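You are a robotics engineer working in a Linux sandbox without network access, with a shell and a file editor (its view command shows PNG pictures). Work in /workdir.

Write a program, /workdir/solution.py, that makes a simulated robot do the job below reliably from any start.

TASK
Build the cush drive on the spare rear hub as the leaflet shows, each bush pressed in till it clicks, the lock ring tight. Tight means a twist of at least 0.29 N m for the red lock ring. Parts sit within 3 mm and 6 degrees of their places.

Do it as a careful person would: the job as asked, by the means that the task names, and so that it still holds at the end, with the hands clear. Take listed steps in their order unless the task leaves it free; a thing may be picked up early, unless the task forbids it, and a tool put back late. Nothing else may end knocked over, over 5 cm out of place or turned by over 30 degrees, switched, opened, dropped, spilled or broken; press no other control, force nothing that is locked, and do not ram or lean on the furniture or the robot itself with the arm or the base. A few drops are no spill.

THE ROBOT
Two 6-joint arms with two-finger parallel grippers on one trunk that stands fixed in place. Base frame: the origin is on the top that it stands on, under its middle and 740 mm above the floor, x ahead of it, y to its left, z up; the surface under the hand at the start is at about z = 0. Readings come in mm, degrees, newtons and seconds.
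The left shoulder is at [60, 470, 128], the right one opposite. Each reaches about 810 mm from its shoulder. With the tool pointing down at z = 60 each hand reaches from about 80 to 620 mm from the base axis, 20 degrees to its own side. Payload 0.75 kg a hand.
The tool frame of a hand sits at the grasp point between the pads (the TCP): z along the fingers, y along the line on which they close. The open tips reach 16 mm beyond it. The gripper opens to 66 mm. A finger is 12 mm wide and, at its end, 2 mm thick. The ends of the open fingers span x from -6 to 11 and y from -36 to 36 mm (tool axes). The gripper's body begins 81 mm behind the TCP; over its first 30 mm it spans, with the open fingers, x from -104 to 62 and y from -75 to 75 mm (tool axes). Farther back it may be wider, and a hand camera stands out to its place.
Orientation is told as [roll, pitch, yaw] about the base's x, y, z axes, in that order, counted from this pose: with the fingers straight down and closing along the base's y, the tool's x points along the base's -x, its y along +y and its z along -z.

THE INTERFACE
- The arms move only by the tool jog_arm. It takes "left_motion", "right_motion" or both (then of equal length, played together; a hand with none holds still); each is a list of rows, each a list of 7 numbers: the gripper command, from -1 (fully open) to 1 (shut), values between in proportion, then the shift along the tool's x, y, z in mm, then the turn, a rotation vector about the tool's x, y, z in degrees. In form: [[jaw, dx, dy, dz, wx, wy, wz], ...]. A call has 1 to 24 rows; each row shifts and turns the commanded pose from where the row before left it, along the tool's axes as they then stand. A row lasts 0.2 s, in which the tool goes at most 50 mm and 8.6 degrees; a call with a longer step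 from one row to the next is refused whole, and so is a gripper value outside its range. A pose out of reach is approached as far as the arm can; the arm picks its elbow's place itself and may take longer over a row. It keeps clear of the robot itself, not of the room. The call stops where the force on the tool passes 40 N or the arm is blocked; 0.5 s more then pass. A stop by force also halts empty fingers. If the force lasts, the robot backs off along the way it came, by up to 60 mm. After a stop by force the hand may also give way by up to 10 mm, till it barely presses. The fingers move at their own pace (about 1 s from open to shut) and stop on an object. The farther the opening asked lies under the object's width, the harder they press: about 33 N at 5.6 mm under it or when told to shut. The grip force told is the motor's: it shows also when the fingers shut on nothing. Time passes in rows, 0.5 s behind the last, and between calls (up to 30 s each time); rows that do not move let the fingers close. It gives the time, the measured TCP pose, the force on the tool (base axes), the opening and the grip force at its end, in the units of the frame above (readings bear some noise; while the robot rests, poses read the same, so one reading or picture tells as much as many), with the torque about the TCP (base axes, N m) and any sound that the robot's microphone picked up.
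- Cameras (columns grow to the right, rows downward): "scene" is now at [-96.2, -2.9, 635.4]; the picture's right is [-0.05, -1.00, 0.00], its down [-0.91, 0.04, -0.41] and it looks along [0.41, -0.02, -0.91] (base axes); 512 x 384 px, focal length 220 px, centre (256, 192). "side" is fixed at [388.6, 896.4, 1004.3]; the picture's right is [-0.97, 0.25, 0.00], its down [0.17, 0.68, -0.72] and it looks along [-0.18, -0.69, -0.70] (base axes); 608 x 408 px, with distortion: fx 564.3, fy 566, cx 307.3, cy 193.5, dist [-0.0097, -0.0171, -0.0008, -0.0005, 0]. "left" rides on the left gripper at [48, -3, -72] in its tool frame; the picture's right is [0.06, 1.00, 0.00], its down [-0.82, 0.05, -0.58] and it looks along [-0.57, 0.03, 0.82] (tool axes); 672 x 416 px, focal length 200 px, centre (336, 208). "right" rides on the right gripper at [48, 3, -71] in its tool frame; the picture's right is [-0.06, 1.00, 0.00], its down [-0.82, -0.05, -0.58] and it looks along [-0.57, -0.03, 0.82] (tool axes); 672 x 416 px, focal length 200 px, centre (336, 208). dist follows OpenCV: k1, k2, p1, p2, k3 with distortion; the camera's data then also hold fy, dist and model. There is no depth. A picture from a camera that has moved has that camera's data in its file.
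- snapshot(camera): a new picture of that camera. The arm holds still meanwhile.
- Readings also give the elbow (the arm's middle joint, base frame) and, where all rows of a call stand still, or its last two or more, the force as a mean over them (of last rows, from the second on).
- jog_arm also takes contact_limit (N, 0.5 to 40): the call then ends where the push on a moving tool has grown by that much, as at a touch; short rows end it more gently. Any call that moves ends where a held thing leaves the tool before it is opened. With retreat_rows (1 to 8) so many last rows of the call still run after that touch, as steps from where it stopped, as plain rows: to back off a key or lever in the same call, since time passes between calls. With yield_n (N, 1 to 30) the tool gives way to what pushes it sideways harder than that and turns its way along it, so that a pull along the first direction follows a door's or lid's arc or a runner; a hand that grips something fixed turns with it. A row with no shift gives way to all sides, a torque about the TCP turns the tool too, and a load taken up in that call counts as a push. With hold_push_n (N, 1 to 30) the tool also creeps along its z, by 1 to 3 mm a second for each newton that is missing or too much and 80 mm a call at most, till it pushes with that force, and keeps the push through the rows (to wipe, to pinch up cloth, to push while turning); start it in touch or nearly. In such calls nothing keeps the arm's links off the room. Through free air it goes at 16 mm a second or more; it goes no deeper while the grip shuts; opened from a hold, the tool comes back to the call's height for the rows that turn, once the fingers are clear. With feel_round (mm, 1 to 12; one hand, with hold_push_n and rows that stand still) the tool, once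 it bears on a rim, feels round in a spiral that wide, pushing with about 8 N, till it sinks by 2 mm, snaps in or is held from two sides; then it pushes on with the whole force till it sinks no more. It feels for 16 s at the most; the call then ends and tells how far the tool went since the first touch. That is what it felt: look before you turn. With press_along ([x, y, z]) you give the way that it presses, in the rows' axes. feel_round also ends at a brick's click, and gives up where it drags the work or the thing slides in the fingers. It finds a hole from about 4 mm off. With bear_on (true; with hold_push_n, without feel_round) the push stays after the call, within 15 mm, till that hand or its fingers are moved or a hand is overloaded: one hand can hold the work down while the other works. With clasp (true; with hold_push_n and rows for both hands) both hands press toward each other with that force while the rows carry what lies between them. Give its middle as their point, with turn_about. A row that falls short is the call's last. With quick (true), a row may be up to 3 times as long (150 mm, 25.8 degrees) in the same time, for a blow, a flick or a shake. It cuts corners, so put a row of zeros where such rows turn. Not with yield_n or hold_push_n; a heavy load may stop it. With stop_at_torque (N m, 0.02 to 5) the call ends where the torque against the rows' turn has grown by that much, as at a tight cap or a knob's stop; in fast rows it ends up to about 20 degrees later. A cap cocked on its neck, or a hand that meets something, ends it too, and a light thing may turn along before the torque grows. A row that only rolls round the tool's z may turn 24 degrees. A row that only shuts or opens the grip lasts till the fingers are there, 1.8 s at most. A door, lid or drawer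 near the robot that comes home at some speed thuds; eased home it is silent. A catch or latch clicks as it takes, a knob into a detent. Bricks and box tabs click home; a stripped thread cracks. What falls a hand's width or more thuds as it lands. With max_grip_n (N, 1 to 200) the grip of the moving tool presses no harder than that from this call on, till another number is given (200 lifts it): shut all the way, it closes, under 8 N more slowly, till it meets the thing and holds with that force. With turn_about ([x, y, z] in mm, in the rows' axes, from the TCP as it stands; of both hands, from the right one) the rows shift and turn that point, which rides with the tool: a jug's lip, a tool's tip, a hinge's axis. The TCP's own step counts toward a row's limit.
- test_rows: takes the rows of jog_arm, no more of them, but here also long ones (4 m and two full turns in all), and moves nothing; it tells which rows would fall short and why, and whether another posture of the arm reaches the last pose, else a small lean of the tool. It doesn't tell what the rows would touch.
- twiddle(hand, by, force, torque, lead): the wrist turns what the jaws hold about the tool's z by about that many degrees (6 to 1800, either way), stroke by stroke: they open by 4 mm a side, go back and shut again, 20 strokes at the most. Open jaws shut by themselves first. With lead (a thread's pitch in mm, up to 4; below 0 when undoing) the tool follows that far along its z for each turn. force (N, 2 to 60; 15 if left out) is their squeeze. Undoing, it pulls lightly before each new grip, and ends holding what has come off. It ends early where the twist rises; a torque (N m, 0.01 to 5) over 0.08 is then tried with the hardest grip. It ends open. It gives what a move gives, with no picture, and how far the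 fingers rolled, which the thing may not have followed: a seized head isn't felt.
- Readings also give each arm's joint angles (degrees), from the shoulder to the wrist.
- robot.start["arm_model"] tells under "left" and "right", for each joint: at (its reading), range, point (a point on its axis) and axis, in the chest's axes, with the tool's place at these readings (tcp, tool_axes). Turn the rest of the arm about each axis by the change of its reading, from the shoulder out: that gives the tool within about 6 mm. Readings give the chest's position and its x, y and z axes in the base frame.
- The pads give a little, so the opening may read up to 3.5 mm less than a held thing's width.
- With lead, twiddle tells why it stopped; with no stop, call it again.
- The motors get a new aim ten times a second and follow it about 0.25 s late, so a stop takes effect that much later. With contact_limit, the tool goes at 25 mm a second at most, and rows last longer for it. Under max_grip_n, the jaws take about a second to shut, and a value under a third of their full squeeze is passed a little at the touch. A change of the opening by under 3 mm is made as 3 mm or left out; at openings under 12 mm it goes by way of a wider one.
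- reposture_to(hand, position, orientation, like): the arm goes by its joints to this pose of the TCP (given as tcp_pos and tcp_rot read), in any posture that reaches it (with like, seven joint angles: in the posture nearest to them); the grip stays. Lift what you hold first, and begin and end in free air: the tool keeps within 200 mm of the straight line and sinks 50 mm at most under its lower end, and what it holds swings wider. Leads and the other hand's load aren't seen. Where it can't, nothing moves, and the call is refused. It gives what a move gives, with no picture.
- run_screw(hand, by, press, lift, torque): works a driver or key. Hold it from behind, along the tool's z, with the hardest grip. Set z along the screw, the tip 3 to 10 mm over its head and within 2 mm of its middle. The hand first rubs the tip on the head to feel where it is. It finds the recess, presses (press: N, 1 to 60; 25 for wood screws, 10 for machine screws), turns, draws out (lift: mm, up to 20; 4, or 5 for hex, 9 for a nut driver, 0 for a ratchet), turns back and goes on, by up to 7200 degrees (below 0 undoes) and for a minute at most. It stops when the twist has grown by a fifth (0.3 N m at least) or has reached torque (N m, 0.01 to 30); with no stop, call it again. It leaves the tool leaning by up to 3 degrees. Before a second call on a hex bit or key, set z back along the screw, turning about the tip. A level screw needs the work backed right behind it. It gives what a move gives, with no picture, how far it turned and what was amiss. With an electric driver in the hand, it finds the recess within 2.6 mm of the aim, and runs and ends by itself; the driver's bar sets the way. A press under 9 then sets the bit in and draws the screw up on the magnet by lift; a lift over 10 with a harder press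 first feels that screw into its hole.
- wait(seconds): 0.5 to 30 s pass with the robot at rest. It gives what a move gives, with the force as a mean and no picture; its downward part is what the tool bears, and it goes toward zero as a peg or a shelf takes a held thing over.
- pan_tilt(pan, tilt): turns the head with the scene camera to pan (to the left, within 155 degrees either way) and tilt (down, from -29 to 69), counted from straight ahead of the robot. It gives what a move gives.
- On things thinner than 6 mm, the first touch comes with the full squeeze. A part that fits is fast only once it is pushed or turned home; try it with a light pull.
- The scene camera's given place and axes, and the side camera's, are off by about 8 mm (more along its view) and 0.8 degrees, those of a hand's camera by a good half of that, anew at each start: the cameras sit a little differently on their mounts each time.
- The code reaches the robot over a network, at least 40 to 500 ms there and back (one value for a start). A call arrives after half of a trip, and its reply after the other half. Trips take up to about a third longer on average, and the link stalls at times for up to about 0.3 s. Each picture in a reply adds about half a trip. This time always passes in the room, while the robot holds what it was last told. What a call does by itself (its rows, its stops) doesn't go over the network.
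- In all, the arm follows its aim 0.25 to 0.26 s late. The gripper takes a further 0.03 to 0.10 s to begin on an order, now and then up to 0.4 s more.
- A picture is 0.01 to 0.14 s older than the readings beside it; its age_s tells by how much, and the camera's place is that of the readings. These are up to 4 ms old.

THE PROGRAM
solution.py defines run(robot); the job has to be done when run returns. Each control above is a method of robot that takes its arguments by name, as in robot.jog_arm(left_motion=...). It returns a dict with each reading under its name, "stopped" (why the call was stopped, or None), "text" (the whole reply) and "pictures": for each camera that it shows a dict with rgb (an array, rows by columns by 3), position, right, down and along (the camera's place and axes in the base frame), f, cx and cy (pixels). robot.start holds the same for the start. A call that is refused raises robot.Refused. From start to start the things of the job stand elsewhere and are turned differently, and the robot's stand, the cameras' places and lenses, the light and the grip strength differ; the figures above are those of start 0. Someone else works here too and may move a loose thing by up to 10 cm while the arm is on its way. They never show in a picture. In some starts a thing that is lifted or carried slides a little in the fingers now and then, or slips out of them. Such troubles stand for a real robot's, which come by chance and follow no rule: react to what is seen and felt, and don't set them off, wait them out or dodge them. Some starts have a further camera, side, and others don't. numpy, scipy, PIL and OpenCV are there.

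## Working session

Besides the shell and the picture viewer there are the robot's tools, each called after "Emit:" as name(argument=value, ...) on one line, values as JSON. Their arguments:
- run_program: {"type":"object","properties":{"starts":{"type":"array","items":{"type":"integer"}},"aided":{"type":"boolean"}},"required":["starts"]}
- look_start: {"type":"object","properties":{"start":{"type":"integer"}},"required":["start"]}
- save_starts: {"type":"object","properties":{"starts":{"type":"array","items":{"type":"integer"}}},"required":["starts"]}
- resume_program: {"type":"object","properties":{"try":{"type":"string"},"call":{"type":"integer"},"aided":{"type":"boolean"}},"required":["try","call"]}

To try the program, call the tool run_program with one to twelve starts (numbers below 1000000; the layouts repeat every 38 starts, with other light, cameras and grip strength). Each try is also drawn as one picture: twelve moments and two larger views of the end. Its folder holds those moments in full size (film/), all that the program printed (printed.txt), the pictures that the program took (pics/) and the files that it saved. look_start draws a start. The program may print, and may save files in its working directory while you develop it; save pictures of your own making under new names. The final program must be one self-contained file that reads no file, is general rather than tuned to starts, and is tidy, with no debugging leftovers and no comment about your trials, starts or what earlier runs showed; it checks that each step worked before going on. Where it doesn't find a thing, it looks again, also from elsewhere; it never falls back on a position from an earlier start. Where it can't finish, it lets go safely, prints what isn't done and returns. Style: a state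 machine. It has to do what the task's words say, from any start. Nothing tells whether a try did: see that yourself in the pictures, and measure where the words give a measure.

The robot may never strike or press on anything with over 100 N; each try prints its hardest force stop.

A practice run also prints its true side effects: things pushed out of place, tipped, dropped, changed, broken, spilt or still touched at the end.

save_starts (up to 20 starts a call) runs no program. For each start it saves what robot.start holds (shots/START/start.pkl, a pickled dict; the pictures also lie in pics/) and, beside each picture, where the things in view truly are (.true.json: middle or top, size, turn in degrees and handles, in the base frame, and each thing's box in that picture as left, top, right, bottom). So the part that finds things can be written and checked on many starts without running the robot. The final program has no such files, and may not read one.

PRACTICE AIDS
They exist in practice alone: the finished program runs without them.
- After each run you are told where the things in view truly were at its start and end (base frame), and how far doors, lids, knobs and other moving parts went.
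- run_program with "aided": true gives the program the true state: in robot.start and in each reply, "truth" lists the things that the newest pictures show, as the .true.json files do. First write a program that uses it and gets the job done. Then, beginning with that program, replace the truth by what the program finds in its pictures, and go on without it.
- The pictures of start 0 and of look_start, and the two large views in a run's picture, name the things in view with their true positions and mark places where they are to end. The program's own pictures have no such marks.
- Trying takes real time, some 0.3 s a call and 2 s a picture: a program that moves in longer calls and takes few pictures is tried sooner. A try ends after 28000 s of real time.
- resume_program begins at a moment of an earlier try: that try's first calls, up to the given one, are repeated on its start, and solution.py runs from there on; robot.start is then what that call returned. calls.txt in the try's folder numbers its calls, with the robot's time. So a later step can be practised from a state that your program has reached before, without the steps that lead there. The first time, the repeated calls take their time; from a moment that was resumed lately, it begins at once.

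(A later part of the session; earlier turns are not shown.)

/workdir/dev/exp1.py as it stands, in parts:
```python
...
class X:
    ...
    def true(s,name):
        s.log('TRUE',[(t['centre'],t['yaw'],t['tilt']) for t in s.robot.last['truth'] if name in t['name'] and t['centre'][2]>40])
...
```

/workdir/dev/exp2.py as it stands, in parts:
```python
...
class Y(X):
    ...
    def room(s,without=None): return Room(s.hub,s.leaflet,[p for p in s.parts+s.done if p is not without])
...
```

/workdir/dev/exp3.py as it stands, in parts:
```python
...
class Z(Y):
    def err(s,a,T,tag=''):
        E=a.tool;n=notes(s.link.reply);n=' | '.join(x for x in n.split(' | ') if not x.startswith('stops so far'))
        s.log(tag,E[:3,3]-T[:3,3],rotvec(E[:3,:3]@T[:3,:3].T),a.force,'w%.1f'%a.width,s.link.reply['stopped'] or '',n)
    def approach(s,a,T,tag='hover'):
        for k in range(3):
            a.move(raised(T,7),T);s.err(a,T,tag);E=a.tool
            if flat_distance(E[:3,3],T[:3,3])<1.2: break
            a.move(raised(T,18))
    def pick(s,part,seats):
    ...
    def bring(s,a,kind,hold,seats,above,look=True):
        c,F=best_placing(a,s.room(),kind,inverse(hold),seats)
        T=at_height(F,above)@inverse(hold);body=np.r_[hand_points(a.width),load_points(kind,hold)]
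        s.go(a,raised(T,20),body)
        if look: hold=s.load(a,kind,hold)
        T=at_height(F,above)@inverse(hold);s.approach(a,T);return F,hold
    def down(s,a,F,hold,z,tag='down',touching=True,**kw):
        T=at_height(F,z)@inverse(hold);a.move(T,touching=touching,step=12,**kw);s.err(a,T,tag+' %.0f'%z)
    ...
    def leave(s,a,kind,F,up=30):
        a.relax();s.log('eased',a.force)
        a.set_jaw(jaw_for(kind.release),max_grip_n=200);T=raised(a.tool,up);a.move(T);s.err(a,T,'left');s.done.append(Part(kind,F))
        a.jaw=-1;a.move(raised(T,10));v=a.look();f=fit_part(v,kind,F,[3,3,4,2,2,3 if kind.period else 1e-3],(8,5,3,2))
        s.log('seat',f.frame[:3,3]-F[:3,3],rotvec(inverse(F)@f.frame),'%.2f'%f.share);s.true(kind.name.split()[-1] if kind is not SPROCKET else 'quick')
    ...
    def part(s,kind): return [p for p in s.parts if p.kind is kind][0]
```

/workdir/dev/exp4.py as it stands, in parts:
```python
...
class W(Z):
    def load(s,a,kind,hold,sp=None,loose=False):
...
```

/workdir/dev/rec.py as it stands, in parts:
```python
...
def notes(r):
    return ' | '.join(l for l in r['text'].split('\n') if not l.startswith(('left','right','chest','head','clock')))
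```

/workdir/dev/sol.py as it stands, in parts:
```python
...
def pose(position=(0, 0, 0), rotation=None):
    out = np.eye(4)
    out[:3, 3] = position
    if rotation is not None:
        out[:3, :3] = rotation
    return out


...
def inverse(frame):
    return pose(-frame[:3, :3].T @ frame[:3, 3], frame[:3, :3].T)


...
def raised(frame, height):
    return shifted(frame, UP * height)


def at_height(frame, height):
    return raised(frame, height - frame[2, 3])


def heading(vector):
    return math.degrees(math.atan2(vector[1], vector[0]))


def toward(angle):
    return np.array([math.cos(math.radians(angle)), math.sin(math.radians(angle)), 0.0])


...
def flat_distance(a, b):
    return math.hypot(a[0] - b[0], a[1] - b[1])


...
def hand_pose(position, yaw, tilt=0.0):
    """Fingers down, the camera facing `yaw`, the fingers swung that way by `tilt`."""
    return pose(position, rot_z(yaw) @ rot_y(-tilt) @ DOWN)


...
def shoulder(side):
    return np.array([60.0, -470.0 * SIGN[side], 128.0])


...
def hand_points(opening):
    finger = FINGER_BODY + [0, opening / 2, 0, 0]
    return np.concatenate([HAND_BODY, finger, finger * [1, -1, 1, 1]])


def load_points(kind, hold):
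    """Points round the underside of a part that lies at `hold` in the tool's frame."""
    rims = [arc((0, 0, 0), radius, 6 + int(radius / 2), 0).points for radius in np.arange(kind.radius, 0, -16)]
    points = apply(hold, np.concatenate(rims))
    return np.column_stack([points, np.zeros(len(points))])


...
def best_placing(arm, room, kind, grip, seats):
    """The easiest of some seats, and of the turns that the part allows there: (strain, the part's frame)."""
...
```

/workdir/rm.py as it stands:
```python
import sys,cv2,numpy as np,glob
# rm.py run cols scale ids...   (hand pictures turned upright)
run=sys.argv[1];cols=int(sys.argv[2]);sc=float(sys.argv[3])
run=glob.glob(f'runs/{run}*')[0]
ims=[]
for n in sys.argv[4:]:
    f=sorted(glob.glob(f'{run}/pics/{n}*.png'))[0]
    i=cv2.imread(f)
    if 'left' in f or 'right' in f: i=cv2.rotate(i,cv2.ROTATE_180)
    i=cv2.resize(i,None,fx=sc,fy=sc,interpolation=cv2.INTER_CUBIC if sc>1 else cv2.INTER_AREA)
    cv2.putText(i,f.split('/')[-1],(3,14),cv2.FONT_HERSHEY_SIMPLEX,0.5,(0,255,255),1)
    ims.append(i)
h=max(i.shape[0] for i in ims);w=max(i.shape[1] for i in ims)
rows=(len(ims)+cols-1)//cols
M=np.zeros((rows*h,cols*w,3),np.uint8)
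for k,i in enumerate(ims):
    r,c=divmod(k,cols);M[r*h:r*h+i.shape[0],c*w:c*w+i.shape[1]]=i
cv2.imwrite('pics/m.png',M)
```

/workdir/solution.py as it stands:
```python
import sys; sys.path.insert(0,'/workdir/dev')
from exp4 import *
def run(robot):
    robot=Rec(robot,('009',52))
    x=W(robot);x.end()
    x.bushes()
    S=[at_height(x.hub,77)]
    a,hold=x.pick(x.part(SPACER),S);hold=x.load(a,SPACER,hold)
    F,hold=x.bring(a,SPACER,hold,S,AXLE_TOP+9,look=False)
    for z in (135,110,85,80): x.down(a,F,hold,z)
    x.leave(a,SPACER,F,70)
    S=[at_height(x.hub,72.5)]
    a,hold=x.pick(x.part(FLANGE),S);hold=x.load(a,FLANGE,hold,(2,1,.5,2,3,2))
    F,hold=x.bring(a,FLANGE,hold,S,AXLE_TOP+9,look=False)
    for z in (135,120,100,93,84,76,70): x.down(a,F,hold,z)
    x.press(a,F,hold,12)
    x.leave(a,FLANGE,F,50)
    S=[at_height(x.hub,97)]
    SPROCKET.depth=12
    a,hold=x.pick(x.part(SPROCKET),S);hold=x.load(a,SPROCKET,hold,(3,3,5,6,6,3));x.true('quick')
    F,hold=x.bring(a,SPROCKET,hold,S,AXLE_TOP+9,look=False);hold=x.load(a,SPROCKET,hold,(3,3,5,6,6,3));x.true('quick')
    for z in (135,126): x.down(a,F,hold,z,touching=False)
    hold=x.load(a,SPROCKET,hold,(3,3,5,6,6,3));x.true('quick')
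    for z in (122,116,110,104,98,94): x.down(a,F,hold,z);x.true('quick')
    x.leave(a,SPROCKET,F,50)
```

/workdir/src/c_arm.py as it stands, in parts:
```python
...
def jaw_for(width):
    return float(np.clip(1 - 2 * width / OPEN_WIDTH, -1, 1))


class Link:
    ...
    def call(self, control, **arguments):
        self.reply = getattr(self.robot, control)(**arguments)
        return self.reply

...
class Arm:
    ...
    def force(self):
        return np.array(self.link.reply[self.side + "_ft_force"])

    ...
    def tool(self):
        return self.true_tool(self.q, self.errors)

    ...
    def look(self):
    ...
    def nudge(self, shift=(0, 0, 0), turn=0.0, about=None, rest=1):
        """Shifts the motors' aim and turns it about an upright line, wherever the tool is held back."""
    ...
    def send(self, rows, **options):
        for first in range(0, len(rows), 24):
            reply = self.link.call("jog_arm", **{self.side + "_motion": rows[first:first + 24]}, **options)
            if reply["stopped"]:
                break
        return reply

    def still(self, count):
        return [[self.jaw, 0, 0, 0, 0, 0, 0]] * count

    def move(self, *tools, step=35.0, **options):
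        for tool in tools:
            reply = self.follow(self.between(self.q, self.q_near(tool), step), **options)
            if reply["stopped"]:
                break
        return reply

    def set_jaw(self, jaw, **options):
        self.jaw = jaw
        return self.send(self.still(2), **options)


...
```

```bash
cd /workdir; cat runs/019_start24/log.txt | sed 's/  */ /g' | tail -n +15 | grep -v -E '\] (found|pre|again|at|grip|lift|eased|left) ' | cut -c1-160
```

```text
[65] load [ 0.44 0.05 32.4 ] moved [-0.96 0.05 0.3 ] [0.09 0.64 0. ] share 0.95 60 w 22.8
[69] load [ 0.71 0.09 32.41] moved [0.28 0.04 0.01] [-0.05 0.6 0. ] share 0.98 62 w 22.8
[72] TAP z83(0.9 1.3)F3 z80(0.9 1.3)F1
[76] TAP z86(-0.1 0.4)F3 z82(-0.2 0.9)F3
[83] TAP z85(-0.2 0.2)F3 z82(0.1 0.4)F3 z79(-0.5 0.3)F3 z76(-0.8 0.3)F3 z76(-0.7 0.4)F9
[85] load [ 0.72 0.06 32.35] moved [ 0.28 0.01 -0.05] [-0.01 0.54 0. ] share 0.98 61 w 22.4
[91] TAP z86(0.2 -0.2)F2 z81(0.3 0.2)F3 z80(0.4 0.2)F3 z75(0.8 0.2)F3 z73(0.9 0.0)F3
[92] down 66 [ 0.99 1.13 -1.21] [0.11 0.08 0.34] [-2.2 -0.4 3.2] w24.1 
[93] down 62 [ 0.25 0.15 -0.11] [-0.24 -0.1 0.49] [ 1.5 -3.1 12.3] w26.7 
[94] press [ 0.25 -0.05 -0.21] [-0.25 -0.11 0.29] [ 0.2 -3. 15.3] w26.7 
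[95] press [-0.14 -0.05 -1.11] [-0.25 -0.11 0.3 ] [-0.6 1.3 18.8] w26.7 heard: snap
[100] seat [ 0.56 -1.85 -0.71] [ 3.28 3.22 -0.03] 0.67
[100] TRUE [([226.0, 25.0, 76.0], 149.0, 0)]
[112] load [ 0.88 0.04 34.53] moved [-0.93 0.04 0.25] [0.03 0.36 0. ] share 0.71 44 w 22.4
[118] load [ 1.19 0.01 34.74] moved [ 0.3 -0.03 0.2 ] [0.06 0.81 0. ] share 1.00 62 w 22.4
[124] TAP z84(0.7 0.8)F3 z82(0.4 0.5)F2 z78(0.4 -0.1)F4 z74(0.9 -0.2)F0 z72(0.1 0.3)F2
[125] down 66 [-0.15 0.37 -0.27] [-0.02 -0.14 -0.19] [ 0.7 -0.2 3.2] w24.1 
[126] down 62 [0.07 0.67 0.64] [-0.12 -0.14 -0.15] [0.1 0. 3.4] w26.7 
[127] press [0.28 0.28 0.44] [-0.23 -0.24 -0.15] [ 1. 0.5 12.6] w26.7 
[128] press [-0.11 0.28 -0.45] [-0.32 -0.23 -0.13] [ 0.1 2.5 17.2] w26.7 heard: snap
[133] seat [-0.4 -1.85 -0.68] [-1.94 3.95 0. ] 0.70
[133] TRUE [([226.0, 25.0, 76.0], 149.0, 0), ([278.0, 38.0, 76.0], 60.0, 0)]
[148] load [ 1.03 0.03 32.98] moved [0.17 0.03 0.27] [0.17 0.12 0. ] share 0.85 56 w 24.4
[154] load [ 1.3 0.17 33.12] moved [0.27 0.14 0.14] [-0.36 0.57 0. ] share 1.00 66 w 24.4
[159] TAP z85(0.1 -0.4)F1 z80(-0.6 0.7)F1 z77(-0.5 0.2)F1 z77(0.2 -0.4)F11
[161] load [ 0.46 0.13 33.36] moved [-0.57 0.1 0.38] [-0.28 -1.41 -0. ] share 0.96 64 w 24.4
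[167] TAP z85(-0.1 1.4)F1 z80(-0.1 0.5)F3 z79(-0.2 0.3)F3 z76(-0.1 0.1)F5 z76(0.7 -0.3)F11
[169] load [-0.52 0.21 32.97] moved [-1.55 0.18 -0.02] [-0.44 -4.29 -0.01] share 0.98 65 w 24.4
[176] TAP z82(0.8 0.8)F2 z80(-0.3 0.2)F-1 z80(-0.8 0.5)F2 z78(-0.6 -0.1)F3 z77(-0.5 -0.2)F6 z76(0.4 -0.8)F9
[178] load [-1.32 0.3 32.6 ] moved [-0.8 0.09 -0.37] [-0.22 -2.4 -0.01] share 0.99 66 w 24.4
[181] TAP z86(-1.9 1.0)F4 z80(0.9 1.2)F1
[189] TAP z84(0.6 1.3)F3 z82(-0.5 0.6)F3 z76(-0.7 1.2)F6 z76(-0.7 0.9)F2 z76(-0.8 0.7)F7 z76(-0.5 0.5)F10
[191] load [-2. 0.3 32.55] moved [-1.48 0.09 -0.42] [-0.31 -4.19 -0. ] share 0.98 64 w 24.4
[194] TAP z88(-0.6 1.1)F1 z80(1.3 1.8)F2
[202] TAP z85(-1.3 1.0)F3 z80(-1.3 1.4)F3 z77(-1.2 0.4)F2 z77(-1.2 0.2)F1 z77(-1.2 0.2)F2 z77(-1.2 0.1)F3
[204] load [-2.07 0.35 32.64] moved [-0.07 0.05 0.09] [-0.1 -0.06 -0.01] share 0.97 63 w 24.4
[207] TAP z82(-0.1 1.5)F-0 z81(-0.2 0.5)F1
[209] down 66 [-4.8 -1.61 3.97] [-0.62 0.13 -0.3 ] [ 0.1 -5.7 16.6] w24.4 
[210] down 62 [-4.89 -1.62 7.59] [-0.66 0.22 -0.3 ] [-1.6 -1.1 14.8] w24.4 
[211] press [-4.96 -1.63 7.41] [-1.07 0.16 -0.32] [-1.1 -1.9 19.3] w24.4 
[212] press [-4.96 -1.43 7.01] [-1.16 0.12 -0.3 ] [-1.3 -1.9 21.5] w24.4 
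[213] press [-4.76 -1.03 6.31] [-1.25 0.09 -0.27] [-4. 4.1 20.6] w24.4 
[214] press [-4.24 -0.94 4.41] [-1.36 0.04 -0.63] [-3.7 4.4 21.9] w24.4 
[215] press [-2.42 -0.44 -1.11] [-1.23 -0.03 -0.4 ] [-1. 4.7 22.8] w26.1 
[216] press [-2.61 -0.65 -1.09] [-1.39 0.02 -1.09] [-0.2 2.7 27. ] w27.1 
[221] seat [1.02 0.33 0.96] [ 1.81 2.23 -0.01] 0.94
[221] TRUE [([226.0, 25.0, 76.0], 149.0, 0), ([222.0, -29.0, 77.0], -99.0, 0), ([278.0, 38.0, 76.0], 60.0, 0)]
[236] load [ 0.19 -0. 33.3 ] moved [-1.53 -0. 0.04] [-0.04 -0.31 -0. ] share 0.83 50 w 22.4
[242] load [ 0.76 0.17 33.19] moved [ 0.57 0.17 -0.12] [-0.33 1.1 0. ] share 0.97 58 w 22.4
[248] TAP z84(0.1 -0.3)F3 z81(0.2 -0.2)F4 z79(0.7 0.0)F4 z75(0.7 0.0)F5 z72(0.6 -0.1)F1
[249] down 66 [ 0.33 -0.33 -0.6 ] [ 0. 0.03 -0.04] [0.2 2.9 3.7] w26.7 
[250] down 62 [0.09 0.1 0.71] [-0.09 -0.17 -0.03] [0.9 0.3 4.7] w26.7 
[251] press [0.08 0.31 0.42] [-0.09 -0.26 -0.02] [ 2.1 1.9 16.1] w26.7 
[252] press [-0.31 -0.39 -0.48] [-0.09 -0.26 -0.02] [-0.2 -1.5 15.9] w26.7 heard: snap
[257] seat [ 0.48 2.26 -0.99] [ 5.44 -0.44 -0.01] 0.76
[257] TRUE [([226.0, 25.0, 76.0], 149.0, 0), ([222.0, -29.0, 77.0], -99.0, 0), ([272.0, -49.0, 76.0], -23.0, 0), ([278.0, 38.0, 76.0], 60.0, 0)]
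[271] load [-0.14 0.08 32.08] moved [-1.71 0.08 0.25] [-0.19 -1.39 -0. ] share 0.74 46 w 22.8
[277] load [ 0.58 0.32 32.14] moved [0.72 0.24 0.06] [-0.02 1.68 -0. ] share 0.74 46 w 22.8
[282] TAP z84(0.5 -0.1)F3 z81(0.8 -0.3)F2 z78(1.0 -0.2)F3 z77(1.0 -0.2)F12
[284] load [ 1.15 1.39 31.43] moved [ 1.29 1.31 -0.65] [0.92 3.12 0.02] share 0.36 25 w 26.7
[287] TAP z84(-1.1 -0.4)F3 z81(0.0 -0.8)F0
[293] TAP z83(-0.6 0.2)F3 z82(-0.7 0.3)F1 z78(-0.1 -0.1)F7 z78(-0.0 -0.2)F15
[295] load [ 0.92 1.58 31.51] moved [-0.24 0.18 0.08] [-0.31 -0.37 0. ] share 0.46 32 w 26.7
[298] TAP z89(-0.8 -0.9)F1 z78(0.2 1.0)F5
[304] TAP z86(1.3 -1.1)F3 z83(-0.6 0.2)F2 z80(0.0 -0.1)F2 z78(0.8 0.1)F12
[306] load [ 0.8 1.59 31.44] moved [-0.36 0.2 0.01] [-0.42 -0.82 -0. ] share 0.43 30 w 26.7
[309] TAP z93(-0.1 -4.0)F3 z79(-1.2 -1.9)F2
[313] TAP z84(-2.2 -0.6)F3 z81(-2.0 -0.3)F2
[318] TAP z84(-0.5 0.1)F2 z78(-1.0 0.9)F5 z78(-1.0 0.9)F15
[320] load [ 0.68 1.54 31.84] moved [-0.47 0.14 0.41] [-0.15 -0.56 -0. ] share 0.48 33 w 26.7
[321] down 66 [ 1.89 -1.65 9.26] [ 0.43 -0.25 0.45] [ 1.1 1.2 18.7] w27.1 
[322] down 62 [ 3.6 -2.24 12.09] [ 0.46 -0.47 0.25] [ 1.7 -3. 19.1] w26.7 
[323] press [ 5.52 -3.02 9.33] [ 0.55 -0.82 0.05] [ 3.6 -1.5 21.9] w26.7 
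[324] press [ 5.52 -3.22 9.05] [ 0.62 -0.94 -0.05] [ 2.1 -3.5 25. ] w26.7 
[329] seat [ 2.06 -2.71 9.89] [10.59 -7.64 0.02] 0.85
[329] TRUE [([309.0, -9.0, 86.0], 95.0, 28), ([226.0, 25.0, 76.0], 149.0, 0), ([222.0, -29.0, 77.0], -99.0, 0), ([272.0, -49.0, 76.0], -23.0, 0), ([278.0, 38.0,
[344] load [ 0.1 0.13 18.21] moved [-1.66 0.13 0.39] [-0.23 -0.25 -0. ] share 0.90 55 w 29.0
[349] hover [ 0.45 0.32 -1.14] [0.5 0.19 0.08] [ 6.6 -14.6 3.8] w29.0 
[350] down 135 [-0.05 0.86 1.01] [-0.27 0.09 0.13] [ 5.8 -14.8 1.5] w29.0 
[351] down 110 [ 0.11 0.75 -1.59] [ 0.15 -0.23 -0.01] [ 0.5 -0.8 3.1] w29.0 
[352] down 85 [-0.35 0.61 -0.94] [ 0.05 -0.09 0.03] [ 0.6 -1.8 3.7] w29.0 
[353] down 80 [-0.13 0.8 -0.32] [-0.08 -0.06 0.09] [ 0.5 -2. 3. ] w29.0 
[358] seat [ 0.4 -0.58 -0.35] [-4.63 -1.13 -0. ] 0.57
[358] TRUE [([261.0, -4.0, 84.0], 5.0, 0)]
[373] load [ 0.15 0.15 48.92] moved [-0.4 0.15 -0.2 ] [-0.05 -0.86 0.18] share 0.62 79 w 43.6
[378] hover [ 0.22 0.68 -0.83] [0.01 0.08 0.24] [ 6.3 -16.7 2.8] w43.6 
[379] down 135 [ 0.08 0.09 -1.44] [-0. 0.12 0.25] [ 6.8 -16.5 1.8] w43.6 
[380] down 120 [-1.1 -0.56 -2.2 ] [ 0.38 -0.03 0.03] [ 6. -15.7 0.3] w43.6 
[381] down 100 [-0.75 -0.5 3.63] [-0.13 -0.11 0.21] [ 5.2 -14.2 1.8] w43.6 
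[382] down 93 [-0.56 -0.31 7.95] [-0.55 -0.18 0.17] [ 3.3 -9.3 4.5] w43.6 
[383] down 84 [-0.67 -0.01 13.97] [-1.09 -0.4 0.34] [-0.1 -0.1 19.3] w43.6 
[384] down 76 [-0.26 -0.22 17.17] [-1.28 -0.48 0.29] [-1.6 4. 19.8] w43.6 
[385] down 70 [-0.36 0.08 21.38] [-1.65 -0.63 0.34] [-1. 4. 27.4] w43.6 
[386] press [-0.45 0.09 18.69] [-2.03 -0.79 0.26] [-1.2 5.2 31.8] w43.6 
[391] seat [-1.78 -4.76 5.22] [ 2.67 -5.41 -2.75] 0.22
[391] TRUE [([263.0, -9.0, 124.0], -168.0, 4)]
[409] load [73.38 -0.53 8.69] moved [-2.61 -0.53 -1.28] [-0.3 2.29 -0.37] share 0.79 66 w 28.4
[409] TRUE [([353.0, -249.0, 49.0], -89.0, 4)]
[414] hover [-0.17 -0.65 0.54] [-0.15 -0.2 0.02] [1. 1.5 1. ] w28.4 
[415] load [73.34 -0.47 9.75] moved [-0.04 0.06 1.06] [ 0.1 -0.64 0.03] share 0.72 62 w 28.4
[415] TRUE [([261.0, -5.0, 155.0], 122.0, 0)]
[416] down 135 [-0.8 0.69 -0.47] [-0.14 0.01 0.04] [0.5 1.6 0.8] w28.4 
[417] down 126 [-0.52 0.52 2.86] [ 0.1 -0.14 0.17] [ 0.4 1.3 13.6] w28.4 
[418] load [73.48 -0.72 5.02] moved [ 0.14 -0.25 -4.73] [-1.8 3.76 -0.23] share 0.76 61 w 28.4
[418] TRUE [([260.0, -4.0, 138.0], 123.0, 5)]
[419] down 122 [-0.87 0.44 6.08] [ 1.29 -0.43 0.31] [ -6.4 -10.2 2.8] w28.4 
[419] TRUE [([260.0, -4.0, 137.0], 123.0, 5)]
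[420] down 116 [-0.68 0.75 11.06] [ 1.1 -0.48 0.21] [-0.2 -2.2 20.9] w28.4 
[420] TRUE [([260.0, -4.0, 137.0], 122.0, 6)]
[421] down 110 [-0.48 0.57 15.83] [ 1.56 -0.67 0.35] [-1.9 -2.6 24. ] w28.4 
[421] TRUE [([260.0, -4.0, 138.0], 123.0, 7)]
[422] down 104 [-0.19 0.79 20.28] [ 1.83 -0.91 0.39] [-4.3 -7.3 28. ] w28.4 
[422] TRUE [([260.0, -4.0, 139.0], 123.0, 9)]
[423] down 98 [ 0.32 0.8 25.37] [ 2.5 -1.15 0.54] [-2.8 -4.6 33.9] w28.7 
[423] TRUE [([260.0, -5.0, 140.0], 124.0, 10)]
[424] down 94 [ 0.62 0.9 29. ] [ 2.72 -1.19 0.55] [ -6.7 -10.3 28.9] w28.7 
[424] TRUE [([261.0, -5.0, 141.0], 124.0, 11)]
[429] seat [ 3.6 -0.89 0.39] [-0.07 -0.04 1.28] 0.02
[429] TRUE [([260.0, -5.0, 133.0], 124.0, 4)]
```

```bash
cd /workdir; cat >> dev/exp4.py <<'P'
class U(W):
    def feel(s,a,F,hold,push,wide,tag='feel'):
        t0=s.link.reply['clock']
        r=a.send(a.still(3),hold_push_n=push,feel_round=wide,press_along=[float(k) for k in a.tool[:3,:3].T@-UP])
        if r['stopped']: a.aim=a.q
        s.log(tag,(a.tool@hold)[:3,3]-F[:3,3],a.force,'w',a.width,'%.0fs'%(r['clock']-t0),notes(r)[36:150])
        for k in range(4):
            if a.force[2]<9: break
            a.nudge(UP*(a.force[2]-4)/1.3)
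        a.aim=a.q
        return r
    def thumb(s,a,F):
        a.set_jaw(jaw_for(38),max_grip_n=200);T=a.tool;yaw=heading(-T[:,0]);tilt=math.degrees(math.asin(T[:3,2]@toward(yaw)))
        G=hand_pose(at_height(F,90)[:3,3],yaw,tilt)@pose([-4,0,-16])
        a.move(raised(G,14));a.set_jaw(jaw_for(19));a.move(raised(G,6),G,touching=True)
        for k in range(10):
            r=a.nudge(-UP*4);s.err(a,G,'thumb')
            if 'snap' in r['text'] or r['stopped'] or a.force[2]>31: break
    def bushes(s):
        bs=sorted([p for p in s.parts if p.kind is BUSH],key=lambda p:-max(flat_distance(p.place,shoulder(x)) for x in SIGN))
        for p in bs:
            a,hold=s.pick(p,s.pockets);hold=s.load(a,BUSH,hold)
            c,F=best_placing(a,s.room(),BUSH,inverse(hold),s.pockets)
            s.go(a,at_height(F,104)@inverse(hold),np.r_[hand_points(30),load_points(BUSH,hold)])
            s.pockets=[x for x in s.pockets if flat_distance(x[:3,3],F[:3,3])>5]
            for z in (92,85,81): a.move(at_height(F,z)@inverse(hold))
            s.err(a,at_height(F,81)@inverse(hold),'hover')
            r=s.feel(a,F,hold,10,3);s.true('bush')
            if 'snap' not in r['text']: s.thumb(a,F)
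            s.leave(a,BUSH,F)
P
sed -i 's/x=W(robot)/x=U(robot)/' solution.py
```

```text
(no output)
```

Emit:
resume_program(try="009_start24", call=52, aided=true)

```text
start 24: the program ran to its end; ended at 447 s after 247 calls; force stops 0; side effects: none; picture: runs/020_start24/film.png
truly, at the start (base frame, mm): blue inner spacer middle [323.0, 353.0, 6.0], turned 27.0 degrees; five-pin drive flange middle [379.0, 153.0, 24.0], turned 116.0 degrees; quick-change sprocket middle [354.0, -251.0, 23.0], turned -90.0 degrees; black axle collar middle [440.0, -24.0, 10.0], turned 146.0 degrees; orange cush bush middle [158.0, 11.0, 14.0], turned 116.0 degrees; orange cush bush middle [230.0, 144.0, 14.0], turned 137.0 degrees; orange cush bush middle [66.0, 111.0, 14.0], turned 143.0 degrees; orange cush bush middle [94.0, 51.0, 14.0], turned -37.0 degrees; orange cush bush middle [110.0, 164.0, 14.0], turned 68.0 degrees; red lock ring middle [94.0, -73.0, 7.0], turned -46.0 degrees; awning hub grease tin middle [477.0, -506.0, 34.0], turned -94.0 degrees; steel drip pan middle [422.0, -497.0, 10.0], turned -94.0 degrees; awning contact spray can middle [597.0, -509.0, 107.0], turned -94.0 degrees; black sprocket rest middle [354.0, -251.0, 10.0], turned -100.0 degrees; cush drive leaflet middle [613.0, 71.0, 133.0], turned -93.0 degrees; steel drip pan middle [489.0, 461.0, 10.0], turned -94.0 degrees
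truly, at the end (base frame, mm): blue inner spacer middle [261.0, -5.0, 84.0], turned 5.0 degrees; five-pin drive flange middle [257.0, -7.0, 97.0], turned 122.0 degrees; quick-change sprocket middle [261.0, -4.0, 101.0], turned 121.0 degrees; black axle collar middle [440.0, -24.0, 10.0], turned 146.0 degrees; orange cush bush middle [307.0, -8.0, 76.0], turned 108.0 degrees; orange cush bush middle [226.0, 25.0, 76.0], turned 147.0 degrees; orange cush bush middle [222.0, -29.0, 76.0], turned -117.0 degrees; orange cush bush middle [272.0, -49.0, 76.0], turned -22.0 degrees; orange cush bush middle [278.0, 38.0, 76.0], turned 59.0 degrees; red lock ring middle [94.0, -73.0, 7.0], turned -46.0 degrees; black sprocket rest middle [354.0, -250.0, 10.0], turned -100.0 degrees; steel drip pan middle [489.0, 461.0, 10.0], turned -94.0 degrees; cush drive leaflet middle [613.0, 71.0, 133.0], turned -93.0 degrees; awning chain lube can middle [663.0, 449.0, 107.0], turned -94.0 degrees
```

```bash
cd /workdir; cat runs/020_start24/log.txt | sed 's/  */ /g' | tail -n +15 | grep -v -E '\] (found|pre|again|at|grip|lift|eased|left) ' | cut -c1-170
```

```text
[65] load [ 1.91 -0.01 34.33] moved [-0.47 -0.01 0.28] [-0.02 0.8 0. ] share 0.97 61 w 22.4
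[71] hover [-1.18 0.45 -1.77] [-0.14 -0.02 -0.07] [ 0.4 -0.8 2.4] w22.4 
[72] feel [-0.04 0.22 -0.97] [ 0.1 -4.2 7.2] w 26.7 3s ouch: [0.3, 0.3, -0.8] | heard: snap | stopped in row 3 (left hand): it sank and bears again, or is held from two 
[72] TRUE [([226.0, 25.0, 76.0], 147.0, 0)]
[77] seat [ 1.19 -1.91 -0.98] [2.75 4.01 0. ] 0.73
[77] TRUE [([226.0, 25.0, 76.0], 147.0, 0)]
[89] load [ 0.72 -0.13 34.02] moved [-0.69 -0.13 0.25] [0.38 0.16 0. ] share 0.72 46 w 22.8
[97] hover [-1.11 -0.26 -2.06] [ 0.13 0.18 -0.13] [-1.4 -1.1 3.1] w22.8 
[98] feel [-0.04 0.23 -0.45] [ 0.7 -3.5 6.1] w 26.7 3s ouch: [-0.4, -0.2, -0.8] | heard: snap | stopped in row 3 (left hand): it sank and bears again, or is held from tw
[98] TRUE [([226.0, 25.0, 76.0], 147.0, 0), ([278.0, 38.0, 76.0], 59.0, 0)]
[103] seat [-0.61 -2.11 -0.59] [-2.06 4.09 -0.01] 0.71
[103] TRUE [([226.0, 25.0, 76.0], 147.0, 0), ([278.0, 38.0, 76.0], 59.0, 0)]
[115] load [ 1.5 0.03 34.04] moved [-0.03 0.03 0.27] [ 0.05 0.36 -0. ] share 0.91 59 w 24.4
[123] hover [ 0.3 0.22 -0.46] [-0.07 0.08 -0.03] [ 4.8 -14.2 0.5] w24.4 
[124] feel [-0.12 -1.04 -1.37] [ 2.7 -8.2 8.2] w 29.0 9s ouch: [-0.3, 0.6, -1.7] | heard: snap | stopped in row 3 (left hand): it sank and bears again, or is held from tw
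[124] TRUE [([226.0, 25.0, 76.0], 147.0, 0), ([222.0, -29.0, 76.0], -117.0, 0), ([278.0, 38.0, 76.0], 59.0, 0)]
[129] seat [ 2.11 0.95 -0.88] [3.28 4.22 0.01] 0.77
[129] TRUE [([226.0, 25.0, 76.0], 147.0, 0), ([222.0, -29.0, 76.0], -117.0, 0), ([278.0, 38.0, 76.0], 59.0, 0)]
[144] load [ 0.1 0.03 32.96] moved [-1.42 0.03 0.14] [-0.25 -0.29 -0. ] share 0.81 50 w 22.4
[152] hover [-0.55 0.58 0.28] [-0.12 0.05 -0.17] [1.3 2.2 4. ] w26.7 
[153] feel [-0.33 0.04 -0.88] [-2. -1.6 0.1] w 26.7 7s touch: [0.2, -0.6, -0.9] | heard: snap | stopped in row 3 (right hand): it sank and bears again, or is held from t
[153] TRUE [([226.0, 25.0, 76.0], 147.0, 0), ([222.0, -29.0, 76.0], -117.0, 0), ([272.0, -49.0, 76.0], -22.0, 0), ([278.0, 38.0, 76.0], 59.0, 0)]
[158] seat [ 0.38 2.13 -0.75] [5.34 0.16 0.01] 0.65
[158] TRUE [([226.0, 25.0, 76.0], 147.0, 0), ([222.0, -29.0, 76.0], -117.0, 0), ([272.0, -49.0, 76.0], -22.0, 0), ([278.0, 38.0, 76.0], 59.0, 0)]
[172] load [ 3.13 0.03 33.48] moved [0.65 0.03 0.2 ] [-0.02 -1.13 -0. ] share 0.81 51 w 22.8
[180] hover [0.59 0.02 2.16] [ 0.24 -0.3 -0.33] [ 7.6 13. 2. ] w26.7 
[181] feel [ 0.9 0.38 -0.6 ] [-2.9 -5.6 -5.8] w 26.7 6s touch: [0.5, -0.2, -1.3] | heard: snap | stopped in row 3 (right hand): it sank and bears again, or is held from t
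[181] TRUE [([307.0, -8.0, 76.0], 108.0, 0), ([226.0, 25.0, 76.0], 147.0, 0), ([222.0, -29.0, 76.0], -117.0, 0), ([272.0, -49.0, 76.0], -22.0, 0), ([278.0, 38.0, 76.0], 5
[186] seat [-2.66 0.64 0.12] [ 5.19 -4.43 0.01] 0.90
[186] TRUE [([307.0, -8.0, 76.0], 108.0, 0), ([226.0, 25.0, 76.0], 147.0, 0), ([222.0, -29.0, 76.0], -117.0, 0), ([272.0, -49.0, 76.0], -22.0, 0), ([278.0, 38.0, 76.0], 5
[204] load [ 2.34 0.08 18.1 ] moved [0.06 0.08 0.36] [-0.19 -0.88 -0. ] share 0.87 55 w 30.0
[209] hover [-0.56 0.02 0.85] [-0.18 0.1 0.04] [ 7.1 -15.4 3.7] w30.0 
[210] down 135 [-1.27 0.48 2.1 ] [-0.25 -0.15 0.14] [ 4.2 -11. 0.6] w29.0 
[211] down 110 [-0.33 0.83 -2.74] [ 0.26 -0.08 -0.19] [ 0.3 -0.9 2.2] w29.0 
[212] down 85 [-0.31 0.6 -0.81] [ 0.3 0.05 -0.07] [-0.6 1. 3.9] w29.0 
[213] down 80 [-0.7 0.48 -0.99] [ 0.16 0.08 -0.01] [-0.5 1.1 3.9] w29.0 
[218] seat [ 0.42 -1.07 -0.44] [-4.34 -1.86 0.01] 0.60
[218] TRUE [([261.0, -5.0, 84.0], 5.0, 0)]
[233] load [ 1.59 0.05 48.88] moved [-0.24 0.05 0.05] [-0. -0.65 0.15] share 0.64 81 w 43.6
[238] hover [ 1.54 -0.61 -1.86] [0.18 0.15 0.03] [ 0.6 -1.1 1.6] w43.6 
[241] hover [ 2.04 -0.21 -1.14] [0.11 0.22 0.02] [ 7. -17.6 2.8] w43.6 
[244] hover [ 0.73 -0.61 0.83] [-0.05 -0.05 -0.17] [ 6.3 -17. 3.4] w43.6 
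[245] down 135 [ 0.37 1.19 -0.49] [-0.06 0.01 0.3 ] [ 6.2 -16.5 1.6] w43.6 
[246] down 120 [-0.62 0.43 -0.59] [-0.08 0.02 0.08] [ 6.7 -15.9 1. ] w43.6 
[247] down 100 [-0.59 -0.01 0.28] [-0.11 -0.11 0. ] [ 5.3 -12.4 0.1] w43.6 
[248] down 93 [ 0.31 -0.13 -0.38] [-0.24 0.04 0.08] [ 0.3 -0.5 0.5] w43.6 
[249] down 84 [ 0.19 -0.23 -0.12] [ 0.18 0.01 -0.06] [-0.9 0. 0.6] w43.6 
[250] down 76 [ 0.19 -0.14 -0.32] [ 0.17 -0. -0.17] [ 5. -13.7 -1.3] w43.6 
[251] down 70 [-0.43 0.35 2.79] [-0.04 -0.05 -0.12] [ 5.1 -12.8 -0.4] w43.6 
[252] press [-0.21 -0.13 0.29] [-0.78 -0.42 -0.05] [ 4.4 -11.6 4.1] w43.6 
[253] press [-0.3 0.08 0.31] [-1.36 -0.66 0.01] [ 4.4 -11.5 6.3] w43.6 
[254] press [-0.19 -0.02 0.31] [-1.65 -0.77 0.14] [ 3.5 -8.1 8.1] w43.6 
[255] press [-0.18 -0. 0.32] [-2.01 -0.96 0.27] [ 2.4 -5.9 10.8] w43.6 
[256] press [-0.17 0.01 0.32] [-2.39 -1.14 0.2 ] [ 1.5 -2.8 13.3] w43.6 
[261] seat [ 0.16 -0.53 0.01] [0.12 0.19 0.02] 0.75
[261] TRUE [([257.0, -7.0, 97.0], 122.0, 0)]
[279] load [73.3 -0.41 11.02] moved [-2.39 -0.41 0.22] [-0.14 0.82 0.1 ] share 0.78 67 w 28.4
[279] TRUE [([355.0, -250.0, 46.0], -90.0, 2)]
[284] hover [-0.3 0.6 0.7] [ 0.12 0.02 -0.1 ] [0.8 2.7 1.3] w28.1 
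[285] load [72.81 0.38 15.48] moved [-0.49 0.79 4.46] [ 0.61 -3.07 0.04] share 0.73 67 w 28.1
[285] TRUE [([262.0, -4.0, 152.0], 122.0, 2)]
[286] down 135 [-0.67 -0.07 0.03] [-0.08 -0.02 -0.15] [ 6.3 10.7 -1.2] w28.1 
[287] down 126 [-0.39 0.06 0.55] [ 0.23 -0.05 0.07] [0.6 1.6 0. ] w28.1 
[288] load [72.7 0.27 15.9 ] moved [-0.11 -0.11 0.42] [ 0.03 -0.35 -0.11] share 0.74 68 w 28.1
[288] TRUE [([260.0, -5.0, 128.0], 122.0, 1)]
[289] down 122 [-0.27 1.37 -0.19] [-0.31 0.25 0.09] [0.2 1.2 1.3] w28.1 
[289] TRUE [([261.0, -3.0, 126.0], 122.0, 1)]
[290] down 116 [-0.58 0.78 -0.65] [0.1 0.26 0.02] [ 6.7 10.1 -2. ] w28.1 
[290] TRUE [([260.0, -4.0, 121.0], 122.0, 1)]
[291] down 110 [-0.19 -0.29 2.58] [ 0.08 -0.06 0.12] [ 5.6 10.5 -2.2] w28.1 
[291] TRUE [([261.0, -5.0, 118.0], 122.0, 1)]
[292] down 104 [ 0.81 -1.26 -0.67] [-0.16 0.09 -0.06] [0.9 1.8 1.1] w28.1 
[292] TRUE [([262.0, -6.0, 108.0], 122.0, 1)]
[293] down 98 [ 0.35 -0.11 -0.47] [-0.32 -0.05 -0.05] [0.9 1.5 2.9] w28.1 
[293] TRUE [([262.0, -4.0, 102.0], 122.0, 1)]
[294] down 94 [0.45 0.08 3.44] [-0.13 -0. 0.06] [ 2. 0.5 13.8] w28.1 
[294] TRUE [([262.0, -4.0, 102.0], 122.0, 1)]
[299] seat [ 0.23 -0.36 0.46] [ 2.17 2.26 -0.71] 0.57
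[299] TRUE [([261.0, -4.0, 101.0], 121.0, 0)]
```

```bash
cd /workdir; sed -i "s/('009',52)/('020',299)/" solution.py; cat >> solution.py <<'P'
    S=[at_height(x.hub,115)]
    a,hold=x.pick(x.part(RING),S);hold=x.load(a,RING,hold)
    F,hold=x.bring(a,RING,hold,S,AXLE_TOP+9,look=False)
    for z in (135,126,122): x.down(a,F,hold,z,touching=False)
    x.load(a,RING,hold)
    for z in (119,116,113,110): x.down(a,F,hold,z);x.true('lock')
    x.leave(a,RING,F,20)
    a.move(raised(a.tool,20));a.look()
P
```

```text
(no output)
```

Emit:
resume_program(try="020_start24", call=299, aided=true)

```text
start 24: the program ran to its end; ended at 488 s after 32 calls; force stops 0; side effects: none; picture: runs/021_start24/film.png
truly, at the start (base frame, mm): blue inner spacer middle [323.0, 353.0, 6.0], turned 27.0 degrees; five-pin drive flange middle [379.0, 153.0, 24.0], turned 116.0 degrees; quick-change sprocket middle [354.0, -251.0, 23.0], turned -90.0 degrees; black axle collar middle [440.0, -24.0, 10.0], turned 146.0 degrees; orange cush bush middle [158.0, 11.0, 14.0], turned 116.0 degrees; orange cush bush middle [230.0, 144.0, 14.0], turned 137.0 degrees; orange cush bush middle [66.0, 111.0, 14.0], turned 143.0 degrees; orange cush bush middle [94.0, 51.0, 14.0], turned -37.0 degrees; orange cush bush middle [110.0, 164.0, 14.0], turned 68.0 degrees; red lock ring middle [94.0, -73.0, 7.0], turned -46.0 degrees; awning hub grease tin middle [477.0, -506.0, 34.0], turned -94.0 degrees; steel drip pan middle [422.0, -497.0, 10.0], turned -94.0 degrees; awning contact spray can middle [597.0, -509.0, 107.0], turned -94.0 degrees; black sprocket rest middle [354.0, -251.0, 10.0], turned -100.0 degrees; cush drive leaflet middle [613.0, 71.0, 133.0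], turned -93.0 degrees; steel drip pan middle [489.0, 461.0, 10.0], turned -94.0 degrees
truly, at the end (base frame, mm): blue inner spacer middle [261.0, -5.0, 84.0], turned 5.0 degrees; five-pin drive flange middle [257.0, -6.0, 97.0], turned 122.0 degrees; quick-change sprocket middle [261.0, -4.0, 101.0], turned 121.0 degrees; black axle collar middle [440.0, -24.0, 10.0], turned 146.0 degrees; orange cush bush middle [307.0, -8.0, 76.0], turned 108.0 degrees; orange cush bush middle [226.0, 25.0, 76.0], turned 147.0 degrees; orange cush bush middle [222.0, -29.0, 76.0], turned -117.0 degrees; orange cush bush middle [272.0, -49.0, 76.0], turned -22.0 degrees; orange cush bush middle [278.0, 38.0, 76.0], turned 59.0 degrees; red lock ring middle [261.0, -4.0, 116.0], turned 12.0 degrees; black sprocket rest middle [354.0, -250.0, 10.0], turned -100.0 degrees; steel drip pan middle [489.0, 461.0, 10.0], turned -94.0 degrees; cush drive leaflet middle [613.0, 71.0, 133.0], turned -93.0 degrees; awning chain lube can middle [663.0, 449.0, 107.0], turned -94.0 degrees
```

```bash
cd /workdir; cat runs/021_start24/log.txt | sed 's/  */ /g' | awk -F'[][]' '$2>299' | cut -c1-170; ls runs/021_start24/pics | grep png | tail -7; python3 rm.py 021 2 1 $(ls runs/021_start24/pics | grep png | tail -4 | cut -c1-3)
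```

```text
[303] found red lock ring right [100.51 -75.04 -0.16] -46.0 0.73
[305] pre [0.02 1.13 0.22] [-0.15 -0.05 0.03] [-1.1 2. 2.9] w66.0 
[306] again [-0.39 -0.15 -0.22] 0.63 tilt 0.0
[308] at [ 0.35 -0.73 -0.69] [-0.12 -0.11 0.08] [0.2 1.6 3.4] w66.0 
[309] grip [ 0.45 -1.03 -2.4 ] [-0.14 -0.02 0.08] [1.3 2.7 8.8] w57.1 
[310] lift [-0.7 -2.75 -3.02] [-0.44 0.28 0.13] [-0.1 -1.6 -4.8] w57.1 
[311] load [ 2.19 0.18 17.69] moved [0.01 0.18 0.1 ] [ 0.12 0.5 -0. ] share 0.59 41 w 57.1
[316] hover [0.14 0.61 0.94] [0.05 0.03 0.12] [ 6.5 13.5 3.6] w57.1 
[317] down 135 [-0.19 0.48 0.14] [0.05 0.03 0.18] [ 4.8 11.5 1.9] w57.1 
[318] down 126 [-0.01 1.42 2.27] [ 0.24 -0.03 0.2 ] [ 5.8 12.2 2.7] w57.1 
[319] down 122 [-0.92 0.14 -0.37] [-0.04 0.06 0.21] [ 6.2 12.5 2.5] w57.1 
[320] load [ 2.3 0.14 17.95] moved [ 0.11 -0.04 0.26] [ 0.07 -0.38 -0. ] share 0.54 37 w 57.1
[321] down 119 [-0.72 -0.05 -0.79] [0.02 0.26 0.02] [ 4.8 12. 1.4] w57.1 
[321] TRUE [([261.0, -4.0, 126.0], 12.0, 1)]
[322] down 116 [0.09 0.35 1.34] [ 0.21 0.2 -0.08] [ 4.9 11.9 2.3] w57.1 
[322] TRUE [([261.0, -4.0, 125.0], 12.0, 1)]
[323] down 113 [-0.74 -0.22 1.15] [ 0.03 -0.05 -0.16] [ 5.6 12.2 0.8] w57.1 
[323] TRUE [([261.0, -4.0, 122.0], 12.0, 1)]
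[324] down 110 [-0.26 0.3 -1.7 ] [-0.26 0.04 -0.05] [0.6 1.7 8.8] w57.1 
[324] TRUE [([261.0, -4.0, 116.0], 12.0, 0)]
[325] eased [-3.4 -6.9 4.6]
[327] left [-1.24 -1.88 -3.6 ] [-0.63 0.31 -0.06] [-0.4 -1.2 -3.7] w66.0 
[329] seat [-0.23 -0.29 -7.15] [-0.36 0.32 -0. ] 0.60
[329] TRUE [([261.0, -4.0, 116.0], 12.0, 0)]
343_right.png
348_right.png
351_right.png
356_right.png
365_right.png
375_right.png
377_right.png
```

View /workdir/pics/m.png

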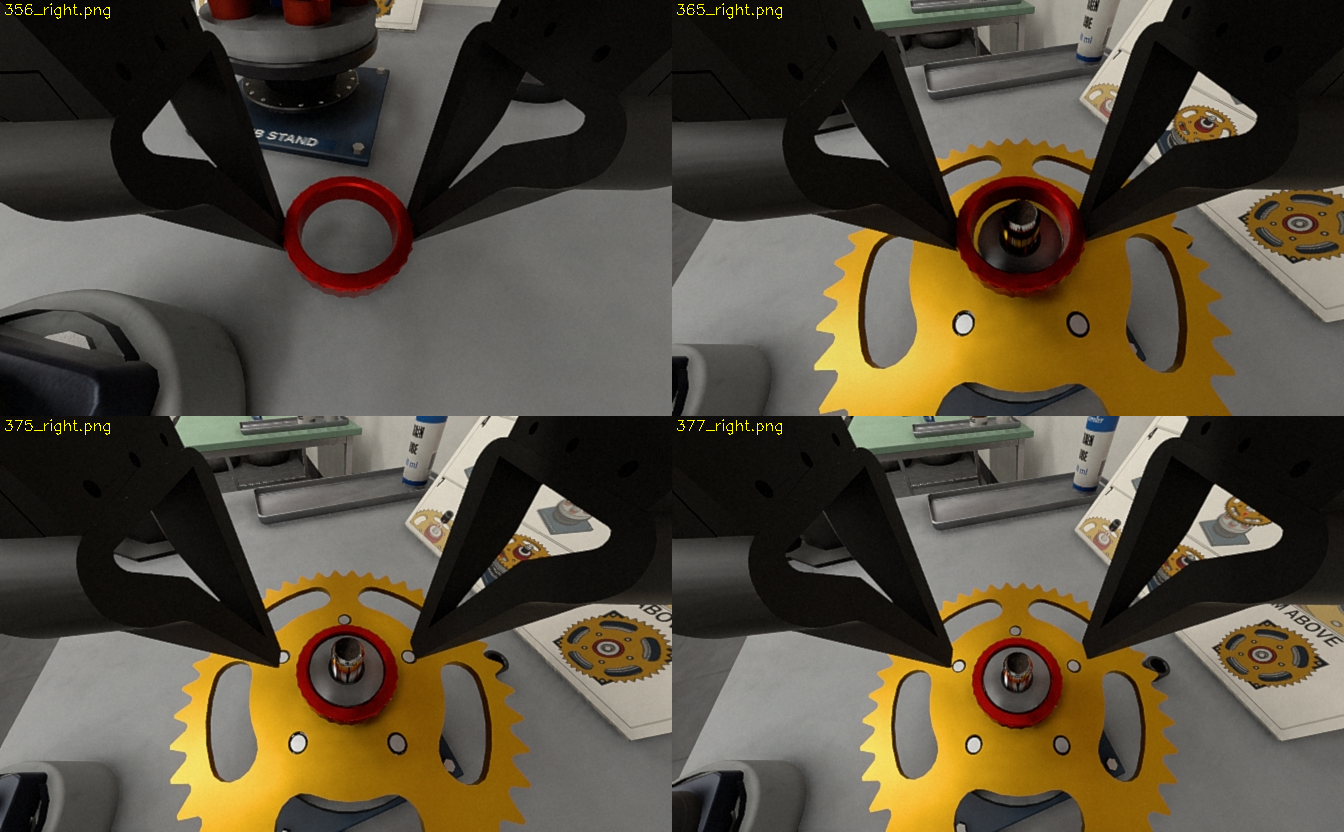

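```bash
cd /workdir; sed -i "s/('020',299)/('021',331)/" solution.py; cat >> solution.py <<'P'
    az=heading(x.hub[:3,3]-shoulder(a.side));T=hand_pose([*x.hub[:2,3],127],az)
    x.go(a,raised(T,30),hand_points(66));a.move(raised(T,14));x.approach(a,T)
    for k in range(6):
        r=x.link.call('twiddle',hand=a.side,by=720,force=15,torque=0.45,lead=1.5)
        x.err(a,T,'twiddle');x.log(r[a.side+'_torque'],a.q,r['clock']);x.true('lock')
        if r['stopped']: break
    a.look();x.true('lock')
P
```

```text
(no output)
```

Emit:
resume_program(try="021_start24", call=331, aided=true)

```text
start 24: the program ran to its end; ended at 610 s after 9 calls; force stops 0; side effects: cd ring is still touched; picture: runs/022_start24/film.png
truly, at the start (base frame, mm): blue inner spacer middle [323.0, 353.0, 6.0], turned 27.0 degrees; five-pin drive flange middle [379.0, 153.0, 24.0], turned 116.0 degrees; quick-change sprocket middle [354.0, -251.0, 23.0], turned -90.0 degrees; black axle collar middle [440.0, -24.0, 10.0], turned 146.0 degrees; orange cush bush middle [158.0, 11.0, 14.0], turned 116.0 degrees; orange cush bush middle [230.0, 144.0, 14.0], turned 137.0 degrees; orange cush bush middle [66.0, 111.0, 14.0], turned 143.0 degrees; orange cush bush middle [94.0, 51.0, 14.0], turned -37.0 degrees; orange cush bush middle [110.0, 164.0, 14.0], turned 68.0 degrees; red lock ring middle [94.0, -73.0, 7.0], turned -46.0 degrees; awning hub grease tin middle [477.0, -506.0, 34.0], turned -94.0 degrees; steel drip pan middle [422.0, -497.0, 10.0], turned -94.0 degrees; awning contact spray can middle [597.0, -509.0, 107.0], turned -94.0 degrees; black sprocket rest middle [354.0, -251.0, 10.0], turned -100.0 degrees; cush drive leaflet middle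 [613.0, 71.0, 133.0], turned -93.0 degrees; steel drip pan middle [489.0, 461.0, 10.0], turned -94.0 degrees
truly, at the end (base frame, mm): five-pin drive flange middle [258.0, -7.0, 97.0], turned 122.0 degrees; quick-change sprocket middle [262.0, -5.0, 101.0], turned 122.0 degrees; black axle collar middle [440.0, -24.0, 10.0], turned 146.0 degrees; orange cush bush middle [222.0, -29.0, 76.0], turned -117.0 degrees; orange cush bush middle [272.0, -49.0, 76.0], turned -22.0 degrees; red lock ring middle [261.0, -5.0, 115.0], turned -146.0 degrees; black sprocket rest middle [354.0, -250.0, 10.0], turned -100.0 degrees; steel drip pan middle [489.0, 461.0, 10.0], turned -94.0 degrees; cush drive leaflet middle [613.0, 71.0, 133.0], turned -93.0 degrees; awning chain lube can middle [663.0, 449.0, 107.0], turned -94.0 degrees
```

```bash
cd /workdir; cat runs/022_start24/log.txt | sed 's/  */ /g' | awk -F'[][]' '$2>331' | cut -c1-470
```

```text
[337] hover [ 0.07 0.18 -2.16] [-0.3 0.07 0.02] [ 5.4 12.5 2.3] w66.0 
[338] twiddle [ 0.83 -0.94 -5.78] [ -0.66 1.48 -175.87] [0.6 2.8 3. ] w66.0 fingers rolled: 153.0 | strokes: 5
[338] [0.02, 0.05, -0.04] [ 65.09 31.63 64.61 1.48 85.38 175.27] 557.9
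[338] TRUE [([261.0, -5.0, 115.0], -135.0, 0)]
[339] twiddle [ 0.59 -0.81 -0.77] [ -2.19 1.75 -176. ] [1.4 6.5 7. ] w57.1 the arm has no room for the strokes fingers rolled: 13.0 | strokes: 3 | stopped: the arm has no room for the strokes
[339] [-0.2, -0.08, 0.03] [ 64.74 31.76 63.45 2.45 86.71 175. ] 609.8
[339] TRUE [([261.0, -5.0, 115.0], -146.0, 0)]
[340] TRUE [([261.0, -5.0, 115.0], -146.0, 0)]
```

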